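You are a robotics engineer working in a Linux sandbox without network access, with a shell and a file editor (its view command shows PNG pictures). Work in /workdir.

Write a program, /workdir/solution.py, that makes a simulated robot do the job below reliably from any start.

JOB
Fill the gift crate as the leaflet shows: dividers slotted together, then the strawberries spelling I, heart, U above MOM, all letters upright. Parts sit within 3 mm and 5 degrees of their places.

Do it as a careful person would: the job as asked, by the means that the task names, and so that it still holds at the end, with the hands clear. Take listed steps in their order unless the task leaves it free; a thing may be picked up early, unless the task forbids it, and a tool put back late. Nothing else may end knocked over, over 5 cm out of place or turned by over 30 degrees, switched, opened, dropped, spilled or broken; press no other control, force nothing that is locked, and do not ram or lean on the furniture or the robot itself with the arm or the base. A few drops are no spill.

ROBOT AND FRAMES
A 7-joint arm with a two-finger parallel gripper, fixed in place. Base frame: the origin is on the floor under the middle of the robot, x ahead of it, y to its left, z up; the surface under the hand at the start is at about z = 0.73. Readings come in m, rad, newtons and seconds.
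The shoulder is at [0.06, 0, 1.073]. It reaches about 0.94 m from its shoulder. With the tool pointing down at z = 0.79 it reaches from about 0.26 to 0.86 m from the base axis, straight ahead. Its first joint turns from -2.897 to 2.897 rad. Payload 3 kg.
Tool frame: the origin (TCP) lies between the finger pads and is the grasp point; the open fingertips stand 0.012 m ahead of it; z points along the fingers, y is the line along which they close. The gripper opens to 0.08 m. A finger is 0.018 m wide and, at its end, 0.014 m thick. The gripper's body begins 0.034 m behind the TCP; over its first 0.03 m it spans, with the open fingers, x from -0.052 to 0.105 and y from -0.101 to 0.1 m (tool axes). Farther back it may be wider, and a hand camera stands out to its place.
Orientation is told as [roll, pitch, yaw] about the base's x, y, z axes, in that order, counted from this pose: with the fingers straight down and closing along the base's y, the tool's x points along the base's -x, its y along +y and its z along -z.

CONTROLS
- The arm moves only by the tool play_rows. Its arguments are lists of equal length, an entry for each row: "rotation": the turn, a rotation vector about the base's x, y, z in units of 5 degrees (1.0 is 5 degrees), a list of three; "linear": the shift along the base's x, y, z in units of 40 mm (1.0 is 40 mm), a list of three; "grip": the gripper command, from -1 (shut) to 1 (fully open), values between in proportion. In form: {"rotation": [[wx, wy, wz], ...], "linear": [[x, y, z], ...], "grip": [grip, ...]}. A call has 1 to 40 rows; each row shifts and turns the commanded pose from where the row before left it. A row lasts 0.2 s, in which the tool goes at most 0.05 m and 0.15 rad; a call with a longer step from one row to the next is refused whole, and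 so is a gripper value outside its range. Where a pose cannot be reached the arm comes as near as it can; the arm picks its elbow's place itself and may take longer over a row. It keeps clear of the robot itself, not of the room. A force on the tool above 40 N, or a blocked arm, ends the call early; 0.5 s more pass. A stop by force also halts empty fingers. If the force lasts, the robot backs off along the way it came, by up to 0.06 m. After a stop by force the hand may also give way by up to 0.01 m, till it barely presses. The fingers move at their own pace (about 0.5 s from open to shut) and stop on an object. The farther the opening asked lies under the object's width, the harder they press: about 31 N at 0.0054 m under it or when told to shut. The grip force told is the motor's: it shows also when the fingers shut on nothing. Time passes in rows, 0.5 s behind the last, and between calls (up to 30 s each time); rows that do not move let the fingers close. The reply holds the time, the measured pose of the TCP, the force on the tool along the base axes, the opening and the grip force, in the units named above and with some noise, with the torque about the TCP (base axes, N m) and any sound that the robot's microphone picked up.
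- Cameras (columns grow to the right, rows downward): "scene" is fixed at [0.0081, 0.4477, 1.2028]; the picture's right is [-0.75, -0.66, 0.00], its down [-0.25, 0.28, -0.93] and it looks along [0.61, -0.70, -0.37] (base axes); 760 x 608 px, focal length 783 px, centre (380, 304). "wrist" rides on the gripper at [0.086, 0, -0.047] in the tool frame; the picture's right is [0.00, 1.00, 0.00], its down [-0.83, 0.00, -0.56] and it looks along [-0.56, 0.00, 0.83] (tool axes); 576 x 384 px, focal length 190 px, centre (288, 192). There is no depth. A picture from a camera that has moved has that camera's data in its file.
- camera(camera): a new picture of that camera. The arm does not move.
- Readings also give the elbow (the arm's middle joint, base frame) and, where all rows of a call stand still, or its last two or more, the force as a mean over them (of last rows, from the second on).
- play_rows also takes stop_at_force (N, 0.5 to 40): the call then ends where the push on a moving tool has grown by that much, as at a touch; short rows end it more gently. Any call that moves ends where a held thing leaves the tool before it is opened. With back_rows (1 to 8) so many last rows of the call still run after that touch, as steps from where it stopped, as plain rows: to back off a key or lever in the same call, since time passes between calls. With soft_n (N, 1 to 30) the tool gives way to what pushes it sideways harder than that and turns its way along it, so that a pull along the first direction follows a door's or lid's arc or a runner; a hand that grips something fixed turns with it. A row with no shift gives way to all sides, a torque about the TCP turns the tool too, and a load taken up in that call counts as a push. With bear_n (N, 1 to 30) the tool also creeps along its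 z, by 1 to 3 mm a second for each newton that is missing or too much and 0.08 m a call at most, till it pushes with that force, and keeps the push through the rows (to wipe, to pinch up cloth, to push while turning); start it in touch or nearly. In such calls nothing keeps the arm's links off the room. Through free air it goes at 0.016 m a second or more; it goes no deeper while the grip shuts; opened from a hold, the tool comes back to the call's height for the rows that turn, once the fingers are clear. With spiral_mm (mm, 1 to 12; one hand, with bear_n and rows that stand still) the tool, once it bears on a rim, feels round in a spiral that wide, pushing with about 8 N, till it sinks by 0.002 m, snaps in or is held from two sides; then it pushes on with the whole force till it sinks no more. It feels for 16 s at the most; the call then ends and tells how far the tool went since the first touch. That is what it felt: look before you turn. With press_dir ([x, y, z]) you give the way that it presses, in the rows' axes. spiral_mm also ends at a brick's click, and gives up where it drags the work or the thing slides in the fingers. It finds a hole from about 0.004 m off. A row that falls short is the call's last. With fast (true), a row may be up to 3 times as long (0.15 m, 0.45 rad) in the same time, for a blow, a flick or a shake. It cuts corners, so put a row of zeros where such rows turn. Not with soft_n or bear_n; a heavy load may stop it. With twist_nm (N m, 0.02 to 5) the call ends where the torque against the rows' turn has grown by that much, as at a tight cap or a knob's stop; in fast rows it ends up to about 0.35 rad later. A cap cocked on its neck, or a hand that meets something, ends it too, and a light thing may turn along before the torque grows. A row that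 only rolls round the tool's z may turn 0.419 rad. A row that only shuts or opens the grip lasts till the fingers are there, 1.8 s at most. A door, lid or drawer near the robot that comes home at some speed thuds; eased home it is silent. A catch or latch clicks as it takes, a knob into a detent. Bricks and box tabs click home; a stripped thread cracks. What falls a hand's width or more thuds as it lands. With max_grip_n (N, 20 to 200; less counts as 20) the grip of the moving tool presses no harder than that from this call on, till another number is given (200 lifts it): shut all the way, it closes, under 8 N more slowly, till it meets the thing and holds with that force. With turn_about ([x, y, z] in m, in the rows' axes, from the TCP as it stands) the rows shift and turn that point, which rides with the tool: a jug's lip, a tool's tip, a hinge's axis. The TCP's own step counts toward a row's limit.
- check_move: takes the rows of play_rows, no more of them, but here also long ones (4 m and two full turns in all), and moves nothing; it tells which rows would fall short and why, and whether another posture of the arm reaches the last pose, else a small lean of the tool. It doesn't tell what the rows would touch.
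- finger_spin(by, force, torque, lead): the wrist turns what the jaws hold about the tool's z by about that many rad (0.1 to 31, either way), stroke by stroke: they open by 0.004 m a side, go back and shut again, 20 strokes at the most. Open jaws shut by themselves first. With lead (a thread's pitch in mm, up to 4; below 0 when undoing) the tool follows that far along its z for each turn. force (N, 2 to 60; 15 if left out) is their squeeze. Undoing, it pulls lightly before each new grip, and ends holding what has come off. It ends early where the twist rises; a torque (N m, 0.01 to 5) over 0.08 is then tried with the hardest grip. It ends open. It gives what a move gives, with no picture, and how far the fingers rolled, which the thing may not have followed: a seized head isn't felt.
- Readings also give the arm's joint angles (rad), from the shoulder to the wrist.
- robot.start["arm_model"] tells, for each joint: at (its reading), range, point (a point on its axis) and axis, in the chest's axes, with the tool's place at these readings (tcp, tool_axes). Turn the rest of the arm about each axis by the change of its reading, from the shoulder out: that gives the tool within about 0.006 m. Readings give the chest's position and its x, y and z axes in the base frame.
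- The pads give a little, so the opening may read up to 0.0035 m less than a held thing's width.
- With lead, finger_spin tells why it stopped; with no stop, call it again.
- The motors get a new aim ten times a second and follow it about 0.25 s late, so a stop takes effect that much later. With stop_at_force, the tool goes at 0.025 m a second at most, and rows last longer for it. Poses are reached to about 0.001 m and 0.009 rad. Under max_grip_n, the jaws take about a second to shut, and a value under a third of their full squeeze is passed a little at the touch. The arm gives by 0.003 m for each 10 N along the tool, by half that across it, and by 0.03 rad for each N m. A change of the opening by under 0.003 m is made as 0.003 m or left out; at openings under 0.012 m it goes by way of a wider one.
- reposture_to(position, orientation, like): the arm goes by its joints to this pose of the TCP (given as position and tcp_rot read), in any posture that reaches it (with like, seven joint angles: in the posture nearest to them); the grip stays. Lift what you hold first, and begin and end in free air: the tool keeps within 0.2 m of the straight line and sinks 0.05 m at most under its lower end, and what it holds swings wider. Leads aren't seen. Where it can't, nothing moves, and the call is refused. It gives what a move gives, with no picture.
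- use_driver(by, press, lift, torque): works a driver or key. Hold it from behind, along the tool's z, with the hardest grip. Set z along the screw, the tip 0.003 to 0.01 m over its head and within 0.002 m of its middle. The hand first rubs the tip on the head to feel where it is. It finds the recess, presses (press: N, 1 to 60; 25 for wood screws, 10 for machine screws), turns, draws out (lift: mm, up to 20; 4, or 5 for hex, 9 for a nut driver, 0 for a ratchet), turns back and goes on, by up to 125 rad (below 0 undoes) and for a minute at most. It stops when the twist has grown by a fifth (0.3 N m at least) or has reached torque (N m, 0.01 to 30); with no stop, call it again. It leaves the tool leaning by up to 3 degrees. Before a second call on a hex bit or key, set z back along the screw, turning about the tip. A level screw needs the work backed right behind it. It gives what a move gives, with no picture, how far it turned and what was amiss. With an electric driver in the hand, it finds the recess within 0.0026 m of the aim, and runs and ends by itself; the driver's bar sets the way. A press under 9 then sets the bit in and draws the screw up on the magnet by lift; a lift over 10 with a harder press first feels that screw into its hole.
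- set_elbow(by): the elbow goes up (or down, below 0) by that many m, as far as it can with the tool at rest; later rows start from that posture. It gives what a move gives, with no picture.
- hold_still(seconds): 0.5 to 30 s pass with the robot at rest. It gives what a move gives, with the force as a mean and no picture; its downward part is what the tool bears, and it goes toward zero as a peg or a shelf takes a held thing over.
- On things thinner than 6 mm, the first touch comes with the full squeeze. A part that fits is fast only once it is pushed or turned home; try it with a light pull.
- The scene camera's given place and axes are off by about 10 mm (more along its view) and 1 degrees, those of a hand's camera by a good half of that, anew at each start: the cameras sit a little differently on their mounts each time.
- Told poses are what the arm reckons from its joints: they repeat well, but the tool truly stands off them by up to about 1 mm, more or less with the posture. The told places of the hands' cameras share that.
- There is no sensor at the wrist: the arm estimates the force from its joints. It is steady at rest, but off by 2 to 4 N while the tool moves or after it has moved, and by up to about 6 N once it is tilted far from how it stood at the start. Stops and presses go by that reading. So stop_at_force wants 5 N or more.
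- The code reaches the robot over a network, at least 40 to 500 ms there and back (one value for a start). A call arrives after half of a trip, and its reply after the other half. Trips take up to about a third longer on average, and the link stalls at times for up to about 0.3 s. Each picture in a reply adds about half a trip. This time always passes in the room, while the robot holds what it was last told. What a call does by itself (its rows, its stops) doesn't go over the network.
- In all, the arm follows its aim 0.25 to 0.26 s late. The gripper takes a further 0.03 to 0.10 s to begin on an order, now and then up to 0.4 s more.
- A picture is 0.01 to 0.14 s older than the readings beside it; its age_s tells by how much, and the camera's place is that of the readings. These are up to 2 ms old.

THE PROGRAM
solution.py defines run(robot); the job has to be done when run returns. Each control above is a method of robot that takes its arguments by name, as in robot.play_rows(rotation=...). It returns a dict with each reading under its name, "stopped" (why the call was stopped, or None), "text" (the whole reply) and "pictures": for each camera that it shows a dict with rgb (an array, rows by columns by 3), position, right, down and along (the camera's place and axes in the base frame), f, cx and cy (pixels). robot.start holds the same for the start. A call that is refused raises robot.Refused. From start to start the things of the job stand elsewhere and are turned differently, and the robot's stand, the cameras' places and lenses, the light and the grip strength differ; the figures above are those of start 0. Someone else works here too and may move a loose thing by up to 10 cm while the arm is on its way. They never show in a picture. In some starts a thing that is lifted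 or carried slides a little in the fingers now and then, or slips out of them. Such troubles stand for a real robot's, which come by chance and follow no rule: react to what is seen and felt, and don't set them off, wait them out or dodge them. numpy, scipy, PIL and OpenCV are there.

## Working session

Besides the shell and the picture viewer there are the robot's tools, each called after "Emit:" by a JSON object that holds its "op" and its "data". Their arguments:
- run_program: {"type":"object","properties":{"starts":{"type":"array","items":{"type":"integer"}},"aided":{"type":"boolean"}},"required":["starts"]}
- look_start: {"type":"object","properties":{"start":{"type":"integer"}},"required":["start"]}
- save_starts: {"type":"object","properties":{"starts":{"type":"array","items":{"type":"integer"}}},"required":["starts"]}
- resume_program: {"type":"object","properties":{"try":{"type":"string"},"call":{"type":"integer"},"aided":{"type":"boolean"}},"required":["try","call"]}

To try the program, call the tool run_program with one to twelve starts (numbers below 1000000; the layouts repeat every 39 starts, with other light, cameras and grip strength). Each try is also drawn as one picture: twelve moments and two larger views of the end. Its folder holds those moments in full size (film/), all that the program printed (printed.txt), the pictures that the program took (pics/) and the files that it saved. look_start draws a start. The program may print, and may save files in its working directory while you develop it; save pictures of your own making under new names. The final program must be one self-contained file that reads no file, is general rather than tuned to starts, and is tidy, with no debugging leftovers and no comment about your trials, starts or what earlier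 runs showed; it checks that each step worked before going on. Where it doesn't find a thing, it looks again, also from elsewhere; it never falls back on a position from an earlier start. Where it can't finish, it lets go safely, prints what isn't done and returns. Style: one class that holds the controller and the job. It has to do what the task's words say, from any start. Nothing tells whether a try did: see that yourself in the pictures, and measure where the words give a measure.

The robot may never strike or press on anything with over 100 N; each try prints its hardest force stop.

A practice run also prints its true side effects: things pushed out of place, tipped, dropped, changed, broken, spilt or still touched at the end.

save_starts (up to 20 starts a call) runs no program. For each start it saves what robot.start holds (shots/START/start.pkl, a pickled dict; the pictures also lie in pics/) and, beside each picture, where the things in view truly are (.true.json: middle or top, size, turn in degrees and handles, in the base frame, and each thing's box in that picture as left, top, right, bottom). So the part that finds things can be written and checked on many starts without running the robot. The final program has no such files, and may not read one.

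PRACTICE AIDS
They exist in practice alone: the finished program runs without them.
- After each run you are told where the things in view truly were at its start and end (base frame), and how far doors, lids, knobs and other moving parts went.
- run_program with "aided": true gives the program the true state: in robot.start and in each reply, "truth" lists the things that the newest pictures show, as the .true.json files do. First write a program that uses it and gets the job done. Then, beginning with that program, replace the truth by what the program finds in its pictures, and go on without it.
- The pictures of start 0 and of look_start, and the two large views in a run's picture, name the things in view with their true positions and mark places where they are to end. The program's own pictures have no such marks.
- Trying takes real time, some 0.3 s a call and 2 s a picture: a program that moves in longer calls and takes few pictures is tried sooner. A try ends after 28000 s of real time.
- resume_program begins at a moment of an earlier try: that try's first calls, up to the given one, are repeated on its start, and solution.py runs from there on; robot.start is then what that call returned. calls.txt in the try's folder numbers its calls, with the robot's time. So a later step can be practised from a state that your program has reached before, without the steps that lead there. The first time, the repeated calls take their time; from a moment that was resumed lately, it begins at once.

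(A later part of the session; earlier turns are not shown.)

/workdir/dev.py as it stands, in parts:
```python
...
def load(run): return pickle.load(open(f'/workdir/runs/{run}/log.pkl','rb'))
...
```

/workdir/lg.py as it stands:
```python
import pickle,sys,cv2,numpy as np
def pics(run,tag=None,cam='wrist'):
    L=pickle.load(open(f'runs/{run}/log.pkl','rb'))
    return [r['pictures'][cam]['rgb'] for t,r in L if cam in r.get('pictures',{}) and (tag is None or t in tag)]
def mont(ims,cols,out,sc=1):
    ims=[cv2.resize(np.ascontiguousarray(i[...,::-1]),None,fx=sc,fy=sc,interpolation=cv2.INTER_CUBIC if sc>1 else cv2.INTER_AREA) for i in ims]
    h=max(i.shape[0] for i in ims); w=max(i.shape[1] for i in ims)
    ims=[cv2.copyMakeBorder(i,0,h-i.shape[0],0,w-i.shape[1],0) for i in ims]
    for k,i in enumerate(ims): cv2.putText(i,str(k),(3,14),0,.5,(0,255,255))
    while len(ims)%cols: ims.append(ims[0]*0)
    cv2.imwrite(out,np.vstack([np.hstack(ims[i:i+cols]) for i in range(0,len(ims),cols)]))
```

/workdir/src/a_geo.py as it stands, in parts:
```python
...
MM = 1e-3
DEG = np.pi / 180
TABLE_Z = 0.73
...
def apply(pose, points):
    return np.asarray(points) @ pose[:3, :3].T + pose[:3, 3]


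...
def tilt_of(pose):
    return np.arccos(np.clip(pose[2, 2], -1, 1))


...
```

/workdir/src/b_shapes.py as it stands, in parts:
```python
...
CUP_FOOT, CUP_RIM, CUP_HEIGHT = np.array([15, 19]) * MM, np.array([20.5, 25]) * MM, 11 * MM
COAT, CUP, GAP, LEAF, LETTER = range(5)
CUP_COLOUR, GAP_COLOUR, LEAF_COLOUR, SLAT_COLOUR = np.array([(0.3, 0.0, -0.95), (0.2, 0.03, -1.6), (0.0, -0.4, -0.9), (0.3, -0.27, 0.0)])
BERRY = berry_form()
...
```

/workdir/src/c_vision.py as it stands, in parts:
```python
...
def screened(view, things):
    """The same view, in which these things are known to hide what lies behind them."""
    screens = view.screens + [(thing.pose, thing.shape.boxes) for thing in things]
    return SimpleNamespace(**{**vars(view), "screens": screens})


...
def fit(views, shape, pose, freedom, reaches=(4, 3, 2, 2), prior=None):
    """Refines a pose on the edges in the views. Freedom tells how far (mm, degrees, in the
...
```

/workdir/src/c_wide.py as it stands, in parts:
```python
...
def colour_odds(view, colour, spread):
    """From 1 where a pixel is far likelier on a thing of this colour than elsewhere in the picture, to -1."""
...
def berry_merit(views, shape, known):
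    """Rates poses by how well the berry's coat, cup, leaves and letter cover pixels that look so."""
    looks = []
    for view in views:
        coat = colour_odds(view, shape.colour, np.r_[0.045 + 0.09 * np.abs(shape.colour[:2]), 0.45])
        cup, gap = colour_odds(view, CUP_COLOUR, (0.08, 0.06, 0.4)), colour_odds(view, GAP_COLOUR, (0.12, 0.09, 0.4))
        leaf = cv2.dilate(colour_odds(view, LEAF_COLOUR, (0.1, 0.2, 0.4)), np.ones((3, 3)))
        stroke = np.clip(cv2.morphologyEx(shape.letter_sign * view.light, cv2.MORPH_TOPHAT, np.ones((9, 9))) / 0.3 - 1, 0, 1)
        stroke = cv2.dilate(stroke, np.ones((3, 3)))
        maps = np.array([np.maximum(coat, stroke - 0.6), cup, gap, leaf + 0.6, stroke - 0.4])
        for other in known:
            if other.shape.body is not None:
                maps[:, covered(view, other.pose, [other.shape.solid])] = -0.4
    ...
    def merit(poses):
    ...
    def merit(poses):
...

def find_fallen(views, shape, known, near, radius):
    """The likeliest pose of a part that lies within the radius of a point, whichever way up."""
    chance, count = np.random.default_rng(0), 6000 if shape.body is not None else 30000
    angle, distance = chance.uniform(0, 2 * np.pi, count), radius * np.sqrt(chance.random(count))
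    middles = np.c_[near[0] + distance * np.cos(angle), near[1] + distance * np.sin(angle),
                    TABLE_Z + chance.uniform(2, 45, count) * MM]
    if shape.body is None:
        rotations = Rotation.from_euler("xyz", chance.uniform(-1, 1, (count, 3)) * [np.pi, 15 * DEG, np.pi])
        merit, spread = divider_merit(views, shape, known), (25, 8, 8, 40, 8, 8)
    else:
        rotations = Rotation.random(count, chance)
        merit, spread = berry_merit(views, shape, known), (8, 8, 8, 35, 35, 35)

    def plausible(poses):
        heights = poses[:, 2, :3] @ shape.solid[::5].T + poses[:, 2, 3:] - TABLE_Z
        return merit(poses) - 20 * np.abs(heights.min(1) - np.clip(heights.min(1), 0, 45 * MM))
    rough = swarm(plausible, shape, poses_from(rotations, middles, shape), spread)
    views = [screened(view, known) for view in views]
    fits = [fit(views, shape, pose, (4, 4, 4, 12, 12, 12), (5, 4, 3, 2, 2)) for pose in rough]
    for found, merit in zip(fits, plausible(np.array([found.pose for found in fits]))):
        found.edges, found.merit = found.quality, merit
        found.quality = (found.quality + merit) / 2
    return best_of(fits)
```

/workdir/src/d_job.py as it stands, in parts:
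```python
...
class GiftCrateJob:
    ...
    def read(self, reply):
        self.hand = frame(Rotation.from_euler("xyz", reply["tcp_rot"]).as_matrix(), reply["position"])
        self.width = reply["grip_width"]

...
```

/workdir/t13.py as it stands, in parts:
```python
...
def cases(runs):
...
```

```bash
cd /workdir; python - <<'E'
s=open('src/b_shapes.py').read()
s=s.replace('[(0.3, 0.0, -0.95), (0.2, 0.03, -1.6), (0.0, -0.4, -0.9), (0.3, -0.27, 0.0)]','[(0.35, -0.06, -1.25), (0.25, 0.05, -1.95), (0.05, -0.35, -1.1), (0.3, -0.27, 0.0)]')
open('src/b_shapes.py','w').write(s)
s=open('src/c_wide.py').read()
s=s.replace('''        heights = poses[:, 2, :3] @ shape.solid[::5].T + poses[:, 2, 3:] - TABLE_Z
        return merit(poses) - 20 * np.abs(heights.min(1) - np.clip(heights.min(1), 0, 45 * MM))
''','''        points = shape.solid[::5] @ poses[:, :3, :3].transpose(0, 2, 1) + poses[:, None, :3, 3]
        lowest = points[..., 2].min(1) - TABLE_Z
        sunk = sum(sunk_into(thing, points) for thing in known if thing.shape.body is None)
        return merit(poses) - 20 * np.abs(lowest - np.clip(lowest, 0, 45 * MM)) - 40 * sunk
''')
s=s.replace('''def find_fallen(''','''def sunk_into(thing, points):
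    """How deep each cloud of points reaches into the thing, beyond a millimetre."""
    local = apply(inv(thing.pose), points).astype(np.float32)
    depth = 0
    for low, high in thing.shape.boxes:
        inside = np.minimum(local - low, high - local)
        depth = np.maximum(depth, np.minimum(np.minimum(inside[..., 0], inside[..., 1]), inside[..., 2]).max(-1) - MM)
    return depth


def find_fallen(''')
s=s.replace("coat = colour_odds(view, shape.colour, np.r_","coat = colour_odds(view, shape.colour - [0, 0, 0.2], np.r_")
open('src/c_wide.py','w').write(s)
E
cat > t15.py <<'E'
from t13 import *
import dev
res={(r,k):p for r,k,p in pickle.load(open('res_018.pkl','rb'))}
C=[c for c in cases(['018_start%d'%i for i in (7,9,12,16)]) if c[5]['tilt']>100 and (c[0],c[1])!=('018_start7',44)]
for fx in (13,14,15,16):
  o=[]
  for fy in (17,18,19,20,21):
    CUP_FOOT[:]=fx*MM,fy*MM; q=[];d=[]
    for run,k,sh,vs,at,t,known,e in C:
        f=fit([screened(v,known) for v in vs[1:]],sh,res[run,k],(4,4,4,12,12,12),(4,3,2,2)); q.append(f.quality); d.append(tilt_of(f.pose)/DEG-t['tilt'])
    o.append('%d: q%.2f dt%.1f'%(fy,np.mean(q),np.mean(d)))
  print(fx,*o)
E
python t15.py; time python t13.py 017_start2 017_start7 017_start9 017_start12 017_start14 017_start16
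```

```text
13 17: q0.57 dt6.5 18: q0.60 dt6.4 19: q0.64 dt5.6 20: q0.66 dt5.0 21: q0.66 dt4.6
14 17: q0.59 dt5.8 18: q0.62 dt5.5 19: q0.65 dt4.8 20: q0.66 dt4.3 21: q0.67 dt3.9
15 17: q0.59 dt5.4 18: q0.61 dt4.9 19: q0.65 dt4.4 20: q0.67 dt3.9 21: q0.67 dt3.6
16 17: q0.60 dt5.0 18: q0.63 dt4.6 19: q0.67 dt4.1 20: q0.69 dt3.8 21: q0.68 dt3.8
0 start2 14 short divider over q0.75 d0 | e0.95 m0.51 [-1.  1.  1.] tilt 15/15 yaw -47/-46
1 start2 19 short divider over q0.74 d81 | e0.93 m0.44 [-0.  1.  1.] tilt 94/96 yaw -30/-29
2 start7 11 long divider over q0.73 d155 | e0.96 m0.46 [ 0. -1.  1.] tilt 10/10 yaw -104/-104
3 start7 16 short divider over q0.85 d1 | e0.87 m0.63 [-0. -0.  0.] tilt 85/84 yaw 53/-127
4 start7 21 short divider over q0.70 d0 | e0.92 m0.44 [ 0. -1.  0.] tilt 90/90 yaw -155/-155
5 start9 11 long divider over q0.72 d2 | e0.92 m0.66 [-0.  1. -0.] tilt 91/90 yaw 91/-90
6 start9 16 short divider over q0.74 d1 | e0.82 m0.46 [0. 1. 1.] tilt 97/98 yaw 21/-159
7 start9 21 short divider over q0.59 d85 | e0.87 m0.22 [0. 1. 0.] tilt 0/0 yaw -163/-163
8 start12 11 long divider over q0.60 d135 | e0.92 m0.54 [ 0. -1.  1.] tilt 85/86 yaw 83/-97
9 start12 16 short divider over q0.86 d1 | e0.93 m0.64 [ 0. -1.  0.] tilt 101/101 yaw -114/-114
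10 start12 21 short divider over q0.68 d1 | e0.98 m0.37 [ 0. -2. -0.] tilt 69/68 yaw 43/-137
11 start14 11 long divider over q0.80 d1 | e0.92 m0.59 [1. 2. 1.] tilt 89/89 yaw 11/-168
12 start14 16 short divider over q0.49 d10 | e0.91 m0.51 [1. 1. 1.] tilt 19/19 yaw 90/-89
13 start14 21 short divider over q0.72 d10 | e0.95 m0.63 [1. 2. 2.] tilt 89/90 yaw -100/-99
14 start16 14 short divider over q0.50 d101 | e0.93 m0.37 [-0. -1.  0.] tilt 14/14 yaw -61/-60
15 start16 19 short divider over q0.68 d113 | e0.91 m0.29 [-0. -1. -0.] tilt 0/0 yaw 107/-73
real	1m16.784s
user	1m17.380s
sys	0m1.100s
```

```bash
cd /workdir; ls; wc -l src/*; cat build.sh; cat exp.sh; cat dbg.py; cat exp/common.py
```

```text
__pycache__
base.py
bm0.pkl
bm0.py
bm1.pkl
bm1.py
brows.pkl
build.sh
cal0.py
cal5.pkl
dbg.py
dev.py
exp
exp.sh
held.py
lay.py
lf.py
lg.py
mont.py
mounts.pkl
pics
res_017.pkl
res_018.pkl
runs
shots
show.py
solution.py
src
start0
t1.py
t10.py
t11.py
t12.py
t13.py
t14.py
t15.py
t2.py
t3.py
t4.py
t5.py
t6.py
t7.py
t8.py
t9.py
v
vis.py
  112 src/a_geo.py
  192 src/b_shapes.py
  382 src/c_vision.py
  162 src/c_wide.py
  474 src/d_job.py
 1322 total
#!/bin/bash
cd /workdir; cat src/[a-z]_*.py > solution.py; [ "$1" = final ] || cat dbg.py >> solution.py; python -m py_compile solution.py && wc -l solution.py
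#!/bin/bash
cd /workdir; cat src/[a-z]_*.py dbg.py exp/common.py exp/$1.py > solution.py; python -m py_compile solution.py && echo built


# ================= DEV ONLY
import pickle as _pk, time as _tm, traceback as _tb, sys as _sys
_LOG=[]; _TXT=[]; _DEP=[0]; _U=np.array([MM,MM,MM,DEG,DEG,DEG])
def _fmt(x):
    if isinstance(x,np.ndarray) and x.shape==(4,4): return '<%.1f %.1f %.1f y%.1f t%.1f>'%(*(x[:3,3]*1e3),yaw_of(x)/DEG,tilt_of(x)/DEG)
    if isinstance(x,np.ndarray) and x.shape==(6,): return str((x/_U).round(1).tolist())
    if isinstance(x,np.ndarray): return str(x.round(3).tolist()) if x.size<7 else 'arr'
    if isinstance(x,SimpleNamespace):
        if hasattr(x,'image'): return 'view'
        if hasattr(x,'shape'): return x.shape.name+(_fmt(x.pose) if hasattr(x,'pose') else '')+(' q%.2f'%x.quality if hasattr(x,'quality') else '')
        return getattr(x,'name','ns')
    if isinstance(x,(tuple,list)): return '('+', '.join(map(_fmt,x[:9]))+')'
    if isinstance(x,float): return '%.4f'%x
    return str(x)
def _say(s): _TXT.append('  '*_DEP[0]+s)
class _Proxy:
    def __init__(s,r): s.r=r; s.start=r.start; s.Refused=r.Refused; _LOG.append(('start',r.start)); s.n=0; s.p=0; s.job=None
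    def __getattr__(s,name):
        def f(**kw):
            r=getattr(s.r,name)(**kw); s.n+=1; r2=dict(r); j=s.job
            if name=='camera':
                r2['state']=dict(mount=j.mount,crate=j.crate and j.crate.pose,held=j.held and (j.held.shape.name,j.held.pose.copy()),loose=[(p.shape.name,p.pose) for p in j.loose],width=j.width,leaflet=j.leaflet and j.leaflet.pose,filled=[k for k,p in enumerate(PLACES) if any(p is q for q in j.filled)])
                _say('#%d PIC %d'%(s.n,s.p)); s.p+=1
            else:
                t=r['text'].split('\n'); snd=[l for l in t if 'ound' in l or 'heard' in l]
                _say('#%d t%.0f %s rows %d -> %s y%.1f w%.1f gf%.0f F%s %s %s'%(s.n,r['time'],name,len(kw.get('grip',[])),(np.array(r['position'])*1e3).round(1).tolist(),r['tcp_rot'][2]/DEG,r['grip_width']*1e3,r['gripper_force'],np.round(r['force']).tolist(),(r['stopped'] or '')[:60] or ('REACH' if 'reach' in r['text'] else ''),snd or ''))
            _LOG.append(('pic' if name=='camera' else name,r2)); return r
        return f
_QUIET={'read','play','path','move','contents','things','missing','goals','look','note_loose','note_crate','set_grip','is_filled','seating','obstacles'}
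def _wrap(name,fn):
    def g(self,*a,**k):
        _say(name+_fmt(a)); i=len(_TXT); _DEP[0]+=1
        try: r=fn(self,*a,**k)
        except Exception as e: _DEP[0]-=1; _say('!! %s: %r'%(name,e)); raise
        _DEP[0]-=1; x=''
        if name=='see_crate': x=' '+_fmt(self.crate)
        if name in('see_berries','see_dividers'): x=' '+_fmt(self.loose)
        if name=='see_held' and self.held: x=' inhand '+_fmt(to_twist(inv(level(0,0,0,round(yaw_of(self.held.pose)/(np.pi/2))*np.pi/2))@self.held.pose))
        if name=='calibrate': x=_fmt(to_twist(self.mount))
        if name=='see_leaflet': x=_fmt(self.leaflet)
        if r is not None or x:
            if len(_TXT)==i: _TXT[-1]+=' = '+_fmt(r)+x
            else: _say('= '+_fmt(r)+x)
        return r
    return g
for _n,_f in list(vars(GiftCrateJob).items()):
    if callable(_f) and not _n.startswith('_') and _n not in _QUIET and not isinstance(_f,staticmethod): setattr(GiftCrateJob,_n,_wrap(_n,_f))
def run(robot):
    p=_Proxy(robot); t0=_tm.process_time()
    try:
        p.job=GiftCrateJob(p); p.job.run()
    except BaseException: print(_tb.format_exc()[-500:])
    tr=[r for t,r in _LOG if r.get('truth')]
    if tr:
        T=tr[-1]['truth']; c=[t for t in T if t['name']=='gift crate']
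        if c and p.job.crate:
            C=level(*c[0]['centre'][:2],.73,c[0]['yaw']*DEG)
            if abs(wrap(yaw_of(C)-yaw_of(p.job.crate.pose)))>1.5: C=C@level(0,0,0,np.pi)
            o=[]
            for k,pl in enumerate(PLACES):
                b=pl.shape.body is not None; P=C@pl.within@level(0,MM*b,0); key=['long','short','short','white','red','pink','brown','beige','brown'][k]
                c=[t for t in T if t['name'].startswith(key)]
                if not c: o.append(key+'?'); continue
                t=min(c,key=lambda t:norm(np.array(t['centre'][:2])-P[:2,3])); d=apply(inv(P),t['centre'])*1e3; a=wrap(t['yaw']*DEG-yaw_of(P))
                o.append('%.0f,%.0f,%.0f/%.0f%s'%(d[0],d[1],t['foot_top_z'][0]*1e3-736,(a if b else wrap(2*a)/2)/DEG,'t%d'%t['tilt'] if t['tilt'] else ''))
            print('ERR',' '.join(o))
    print('calls',p.n,'pics',p.p,'cpu %.0f'%(_tm.process_time()-t0))
    open('trace.txt','w').write('\n'.join(_TXT)+'\n'); _pk.dump(_LOG,open('log.pkl','wb'))

def T(j,name,near=None):
    tr=[r for t,r in _LOG if r.get('truth')][-1]['truth']; c=[t for t in tr if t['name'].startswith(name)]
    if not c: return None
    p=j.hand[:3,3] if near is None else near
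    return min(c,key=lambda t:norm(np.subtract(t['centre'],p)))
def TP(t):
    P=level(*t['centre'][:2],t['foot_top_z'][0],t['yaw']*DEG)
    return P@level(0,-MM,0) if 'straw' in t['name'] else P
def tell(j,name,tag='',near=None):
    t=T(j,name,near)
    print(tag,'w%.1f'%(j.width*1e3),t and ('c%s yaw%s tilt%s z%s inhand%s'%(t['centre'],t['yaw'],t['tilt'],t['foot_top_z'],(apply(inv(j.hand),t['centre'])*1e3).round(1).tolist())))
    return t
def prelude(j):
    j.note_crate(find_crate(make_view(j.robot.start["pictures"]["wrist"]), False))
    j.see_leaflet(j.locate_crate()); j.calibrate(); j.see_leaflet(j.locate_crate())
_pre=prelude
def prelude(j):
    try: _pre(j)
    except RuntimeError: j.crate=None; j.note_crate(find_crate(j.look_over(j.hand[:3,3],TABLE_Z+.22,-.04),False)); j.locate_crate(); j.calibrate(); j.see_leaflet(j.locate_crate())
```

```bash
cd /workdir; cat src/a_geo.py src/b_shapes.py
```

```text
"""Fills the gift crate: three dividers, then the berries I, heart, U above M, O, M.

Things are found by fitting models of their edges to the hand camera's pictures. Poses are
4 x 4 matrices in the base frame; a thing's origin is the middle of its underside.
"""
from itertools import product
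from types import SimpleNamespace

import cv2
import numpy as np
from numpy.linalg import inv, norm
from scipy.interpolate import CubicSpline
from scipy.ndimage import gaussian_filter
from scipy.spatial import cKDTree
from scipy.spatial.transform import Rotation

MM = 1e-3
DEG = np.pi / 180
TABLE_Z = 0.73
SHOULDER = np.array([0.06, 0.0, 1.073])
FINGERTIP = 12 * MM

CRATE_HALF = np.array([92, 76]) * MM
CRATE_INNER = np.array([82, 66]) * MM
CRATE_HEIGHT = 30 * MM
CRATE_FLOOR = 6 * MM
SLOT_X = 28 * MM
RACK_TOP = 8 * MM
RACK_PITCH = 40 * MM
DIVIDER_HEIGHT = 24 * MM
BERRY_AXIS = 19.5 * MM
BERRY_WIDEST = 8 * MM
SURE = 0.6


# ---------------------------------------------------------------- geometry

def turn(x=0.0, y=0.0, z=0.0):
    return cv2.Rodrigues(np.array([x, y, z], float))[0]


def frame(rotation=None, position=(0, 0, 0)):
    pose = np.eye(4)
    pose[:3, 3] = position
    if rotation is not None:
        pose[:3, :3] = rotation
    return pose


def level(x, y, z, yaw=0.0):
    return frame(turn(z=yaw), (x, y, z))


def raised(pose, by):
    return level(0, 0, by) @ pose


def from_twist(twist):
    return frame(turn(*twist[3:]), twist[:3])


def to_twist(pose):
    return np.r_[pose[:3, 3], Rotation.from_matrix(pose[:3, :3]).as_rotvec()]


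def apply(pose, points):
    return np.asarray(points) @ pose[:3, :3].T + pose[:3, 3]


def unit(vectors):
    return vectors / np.maximum(norm(vectors, axis=-1, keepdims=True), 1e-12)


def wrap(angle):
    return (angle + np.pi) % (2 * np.pi) - np.pi


def yaw_of(pose):
    return np.arctan2(pose[1, 0] - pose[0, 1], pose[0, 0] + pose[1, 1])


def tilt_of(pose):
    return np.arccos(np.clip(pose[2, 2], -1, 1))


def apart(a, b):
    """Level distance between two poses."""
    return norm(a[:2, 3] - b[:2, 3])


def azimuth(point):
    return np.arctan2(point[1] - SHOULDER[1], point[0] - SHOULDER[0])


def box(x0, x1, y0, y1, z0, z1):
    return np.sort(np.array([[x0, y0, z0], [x1, y1, z1]]), axis=0)


def blocked(points, eye, boxes):
    """Which of the points have one of the boxes between them and the eye."""
    ray = eye - points
    ray = np.where(np.abs(ray) < 1e-9, 1e-9, ray)[:, None]
    a = (boxes[:, 0] + 1e-4 - points[:, None]) / ray
    b = (boxes[:, 1] - 1e-4 - points[:, None]) / ray
    enter, leave = np.minimum(a, b).max(2), np.maximum(a, b).min(2)
    return ((enter < leave) & (leave > 0) & (enter < 1)).any(1)



def gap_to_boxes(points, boxes):
    outside = np.maximum(boxes[:, 0] - points[:, None], points[:, None] - boxes[:, 1])
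    return norm(np.maximum(outside, 0), axis=2).min()

# ---------------------------------------------------------------- shapes of the things

def along_lines(lines, step):
    """Points and their directions along straight lines given by their two ends."""
    points, directions = [], []
    for start, end, *own_step in lines:
        start, span = np.array(start, float), np.subtract(end, start)
        count = max(1, round(norm(span) / (own_step[0] if own_step else step)))
        points.append(start + np.outer((np.arange(count) + 0.5) / count, span))
        directions.append(np.tile(unit(span), (count, 1)))
    return np.vstack(points), np.vstack(directions)


def crate_shape():
    (x, y), (xi, yi), top, floor = CRATE_HALF, CRATE_INNER, CRATE_HEIGHT, CRATE_FLOOR
    mouth, slot = 6 * MM, 2.2 * MM
    lines = []
    for a, b in product((1, -1), repeat=2):
        for z in (0, top):
            lines += [((0, a * y, z), (b * x, a * y, z)), ((a * x, 0, z), (a * x, b * y, z))]
        lines += [((0, a * yi, floor), (b * xi, a * yi, floor), 10 * MM),
                  ((a * xi, 0, floor), (a * xi, b * yi, floor), 10 * MM),
                  ((a * xi, b * mouth, top), (a * xi, b * yi, top)),
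                  ((0, a * yi, top), (b * (SLOT_X - mouth), a * yi, top)),
                  ((b * (SLOT_X + mouth), a * yi, top), (b * xi, a * yi, top)),
                  ((a * x, b * y, 0), (a * x, b * y, top))]
        sides = [(a * xi, b * slot), (b * (SLOT_X - slot), a * yi), (b * (SLOT_X + slot), a * yi)]
        lines += [((u, v, floor + 3 * MM), (u, v, top - 5 * MM)) for u, v in sides]
    points, directions = along_lines(lines, 5 * MM)
    walls = [box(-x, x, a * yi, a * y, 0, top) for a in (1, -1)]
    walls += [box(a * xi, a * x, -y, y, 0, top) for a in (1, -1)]
    return SimpleNamespace(name="crate", points=points, directions=directions, body=None, solid=points,
                           boxes=np.array(walls + [box(-x, x, -y, y, 0, floor)]))


def rack_shape():
    x, y = 95 * MM, 60 * MM
    lines = [line for a in (1, -1) for z in (0, RACK_TOP)
             for line in (((-x, a * y, z), (x, a * y, z)), ((a * x, -y, z), (a * x, y, z)))]
    points, directions = along_lines(lines, 5 * MM)
    dividers = [box(-0.08, 0.08, k * RACK_PITCH - 2 * MM, k * RACK_PITCH + 2 * MM, RACK_TOP,
                    RACK_TOP + DIVIDER_HEIGHT) for k in (-1, 0, 1)]
    return SimpleNamespace(name="rack", points=points, directions=directions, body=None,
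                           boxes=np.array([box(-x, x, -y, y, 0, RACK_TOP)] + dividers))


def leaflet_shape():
    """A board that leans back from its front edge, where its origin lies."""
    x, depth, top = 0.21, 0.15, 0.265
    steps = [box(-x, x, (k + 0.5) / 12 * depth, depth, 0, (k + 0.45) / 12 * top) for k in range(12)]
    board = [(u, v * depth, v * top) for u in np.linspace(-x, x, 29) for v in np.linspace(0, 1, 21)]
    return SimpleNamespace(name="leaflet", body=None, solid=np.array(board), boxes=np.array(steps))


def divider_shape(name, length, notches, notched_edge):
    """A slat along x whose notches reach from one edge (0 below, 1 above) to its middle."""
    x, y, top = length / 2, 2 * MM, DIVIDER_HEIGHT
    cuts = [-x] + [notch + side * 5 * MM for notch in notches for side in (-1, 1)] + [x]
    rim, back = (0, top) if notched_edge == 0 else (top, 0)
    lines, sides = [], []
    for a in (1, -1):
        lines += [((u, a * y, rim), (v, a * y, rim)) for u, v in zip(cuts[::2], cuts[1::2])]
        lines += [((-x, a * y, back), (x, a * y, back))]
        lines += [((a * x, -0.6 * y, z), (a * x, 0.6 * y, z), 0.6 * MM) for z in (0, top)]
        lines += [((a * x, b * y, 0), (a * x, b * y, top), 3 * MM) for b in (1, -1)]
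        sides += [(notch + b * 2.2 * MM, a * y, z) for notch in notches for b in (1, -1)
                  for z in rim + (back - rim) * np.linspace(0.1, 0.4, 4)]
    points, directions = along_lines(lines, 5 * MM)
    middle = np.array([0, 0, top / 2])
    faces = np.sign(points - middle) * (np.abs(points - middle) > np.array([x, y, top / 2]) - 1e-6)
    return SimpleNamespace(
        name=name, points=points, directions=directions, faces=faces, notches=np.array(sides), body=None,
        solid=points, length=length, middle=middle, boxes=np.array([box(-x, x, -y, y, 0, top)]))


def evenly_around(count):
    """Directions spread evenly over the sphere."""
    z, angle = np.linspace(-1, 1, count), np.arange(count) * np.pi * (3 - np.sqrt(5))
    return np.c_[np.sqrt(1 - z ** 2) * np.cos(angle), np.sqrt(1 - z ** 2) * np.sin(angle), z]


def egg_radius(y):
    return np.interp(y, EGG_Y, EGG_RADII)


def cup_radii(z):
    return CUP_FOOT + np.multiply.outer(z / CUP_HEIGHT, CUP_RIM - CUP_FOOT)


def oval(radii, z, count):
    angle = np.arange(count) * 2 * np.pi / count
    return np.c_[radii[0] * np.cos(angle), radii[1] * np.sin(angle), np.full(count, z)]


def behind_berry(points, towards):
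    """Which of a berry's own points its egg or its cup hides in these directions."""
    x, y, z = (points[:, None] + np.arange(1, 46, 2)[:, None] * MM * towards[..., None, :]).transpose(2, 0, 1)
    wall = np.hypot(*(np.stack([x, y], -1) / cup_radii(np.clip(z, 0, CUP_HEIGHT))).transpose(2, 0, 1))
    in_cup = (z > 0.3 * MM) & (z < CUP_HEIGHT - 0.3 * MM) & (wall < 0.97)
    return (in_cup | (np.hypot(x, z - BERRY_AXIS) < egg_radius(y) - 0.6 * MM)).any(1)


def berry_form():
    """What all berries share: an egg that lies along y in an oval cup, with leaves at +y. Its skin is
    a sample of the surface, with the area that each point shows towards each of the DIRECTIONS."""
    outward = oval((1, 1), 0, 40)[:, [0, 2, 1]]
    egg = EGG_RADII[:, None, None] * outward + np.c_[0 * EGG_Y, EGG_Y, 0 * EGG_Y + BERRY_AXIS][:, None]
    egg_normals = unit(outward - np.gradient(EGG_RADII, EGG_Y)[:, None, None] * np.array([0, 1, 0]))
    egg, egg_normals = egg.reshape(-1, 3), egg_normals.reshape(-1, 3)
    ball = evenly_around(170)
    on_egg = (unit(egg - [0, 0, BERRY_AXIS]) @ ball.T).argmax(0)
    on_egg = on_egg[egg[on_egg, 2] > CUP_HEIGHT]
    wall = np.vstack([oval(cup_radii(z), z, 22) for z in np.array([2, 6, 10]) * MM])
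    foot = np.vstack([oval(CUP_FOOT * size, 0, count) for size, count in ((0.2, 3), (0.55, 9), (0.88, 16))])
    gap = np.vstack([oval(CUP_RIM * size, CUP_HEIGHT, 26) for size in (0.76, 0.93)])
    gap = gap[np.hypot(gap[:, 0], CUP_HEIGHT - BERRY_AXIS) > egg_radius(gap[:, 1])]
    leaves = np.vstack([outward[::5] * r * MM + [0, (21.5 + 0.4 * r) * MM, BERRY_AXIS] for r in (5, 11)])
    parts = [(COAT, egg[on_egg], egg_normals[on_egg], 25), (CUP, wall, unit(wall * [1, 0.7, 0] - [0, 0, 9 * MM]), 25),
             (CUP, foot, [0, 0, -1], 32), (GAP, gap, [0, 0, 1], 18), (LEAF, leaves, [0, 0, 0], 10)]
    skin = np.vstack([points for _, points, _, _ in parts])
    kinds = np.concatenate([[kind] * len(points) for kind, points, _, _ in parts])
    facing = np.vstack([np.broadcast_to(normals, points.shape) * area for _, points, normals, area in parts])
    shown = np.where(kinds == LEAF, 10, np.maximum(DIRECTIONS @ facing.T, 0))
    shown *= np.array([~behind_berry(skin, direction) for direction in DIRECTIONS])
    solid = np.vstack([skin[kinds != GAP], oval(CUP_RIM, CUP_HEIGHT, 30)])
    return SimpleNamespace(body=egg, body_normals=egg_normals, skin=skin, kinds=kinds, solid=solid,
                           shown=(shown / shown.sum(1).mean()).astype(np.float32), middle=np.array([0, 0, 17 * MM]),
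                           boxes=np.array([box(-18, 18, -6, 21, 0, 32), box(-11, 11, -24, 27, 0, 38)]) * MM)


def berry_shape(name, letter_sign, colour, strokes):
    """A berry with a raised letter that is lighter (+1) or darker (-1) than its coat. Strokes are
    given in mm as seen from above."""
    def on_coat(flat):
        r = egg_radius(flat[:, 1]) + 0.6 * MM
        return np.c_[flat, BERRY_AXIS + np.sqrt(r ** 2 - flat[:, 0] ** 2)]

    lines = [(a, b) for stroke in strokes for a, b in zip(stroke, stroke[1:])]
    flat, flat_directions = along_lines(np.array(lines) * MM, 1.2 * MM)
    points, body, normals = on_coat(flat), BERRY.body, BERRY.body_normals
    to_letter = norm(body[:, None] - points, axis=2)
    bare = (to_letter.min(1) > 3 * MM) & (body[:, 2] > 17 * MM) & (np.abs(body[:, 1] + 2 * MM) < 19 * MM)
    return SimpleNamespace(
        **vars(BERRY), name=name, points=points, normals=normals[to_letter.argmin(0)],
        directions=unit(on_coat(flat + 1e-4 * flat_directions) - points), letter_sign=letter_sign,
        colour=np.array(colour), coat=body[bare][::3], coat_normals=normals[bare][::3])


def finger_boxes(opening, margin=0.0):
    """The fingers in the hand's frame: the pads, and the wider parts behind them."""
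    gap = opening / 2
    boxes = [box(-x, x, side * (gap + y0), side * (gap + y1), z0, z1) for side in (1, -1)
             for x, y0, y1, z0, z1 in np.array([(9, 0, 14, -12, 10), (11, 4, 22, 6, 22),
                                                (12, 2, 30, 20, 50)]) * MM]
    return np.array(boxes) + np.array([[-margin], [margin]])


def hand_boxes(opening):
    body, camera = box(-40, 52, -101, 101, 34, 120), box(-108, -40, -25, 25, 30, 90)
    return np.vstack([finger_boxes(opening), np.array([body, camera]) * MM])


def mirrored(half):
    return [half, [(-x, y) for x, y in half]]


DIRECTIONS = evenly_around(1200)
NEAREST_DIRECTION = cKDTree(DIRECTIONS)
BERRY_SWEEP = np.linspace(0, np.pi, 33)
EGG_Y = -23.5 * MM + 43.5 * MM * (1 - np.cos(BERRY_SWEEP)) / 2
EGG_RADII = CubicSpline(np.linspace(0, np.pi, 9), [0, 4.7, 9.1, 13.0, 16.1, 17.3, 16.1, 10.9, 0],
                        bc_type="natural")(BERRY_SWEEP) * MM
CUP_FOOT, CUP_RIM, CUP_HEIGHT = np.array([15, 19]) * MM, np.array([20.5, 25]) * MM, 11 * MM
COAT, CUP, GAP, LEAF, LETTER = range(5)
CUP_COLOUR, GAP_COLOUR, LEAF_COLOUR, SLAT_COLOUR = np.array([(0.35, -0.06, -1.25), (0.25, 0.05, -1.95), (0.05, -0.35, -1.1), (0.3, -0.27, 0.0)])
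BERRY = berry_form()
CRATE = crate_shape()
RACK = rack_shape()
LEAFLET = leaflet_shape()
LONG = divider_shape("long divider", 172 * MM, (-SLOT_X, SLOT_X), 1)
SHORT = divider_shape("short divider", 140 * MM, (0,), 0)
BERRY_I = berry_shape("berry I", -1, (0.135, 0.11, 0.15), [
    [(0, -5), (0, 13.2)], [(-5.4, -5), (5.4, -5)], [(-5.4, 13.2), (5.4, 13.2)]])
BERRY_HEART = berry_shape("berry heart", 1, (0.95, 0.13, -0.6), mirrored(
    [(0, 8.3), (0.9, 10.6), (3.6, 12.8), (7.6, 12.0), (9.6, 8.2), (7.8, 3.4), (1.0, -3.2), (0, -5)]))
BERRY_U = berry_shape("berry U", -1, (0.40, 0.24, -0.05), mirrored(
    [(7.3, 13.2), (7.3, 1.0), (6.3, -2.0), (3.7, -4.2), (0, -5)]))
BERRY_M = berry_shape("berry M", 1, (0.27, 0.04, -0.9), mirrored([(8.2, -6), (8.2, 13.3), (0, 0.3)]))
BERRY_O = berry_shape("berry O", -1, (0.34, -0.21, -0.35), mirrored(
    [(7.3 * np.sin(a), 4.1 + 9.1 * np.cos(a)) for a in np.linspace(0, np.pi, 9)]))
BERRIES = (BERRY_I, BERRY_HEART, BERRY_U, BERRY_M, BERRY_O)
```

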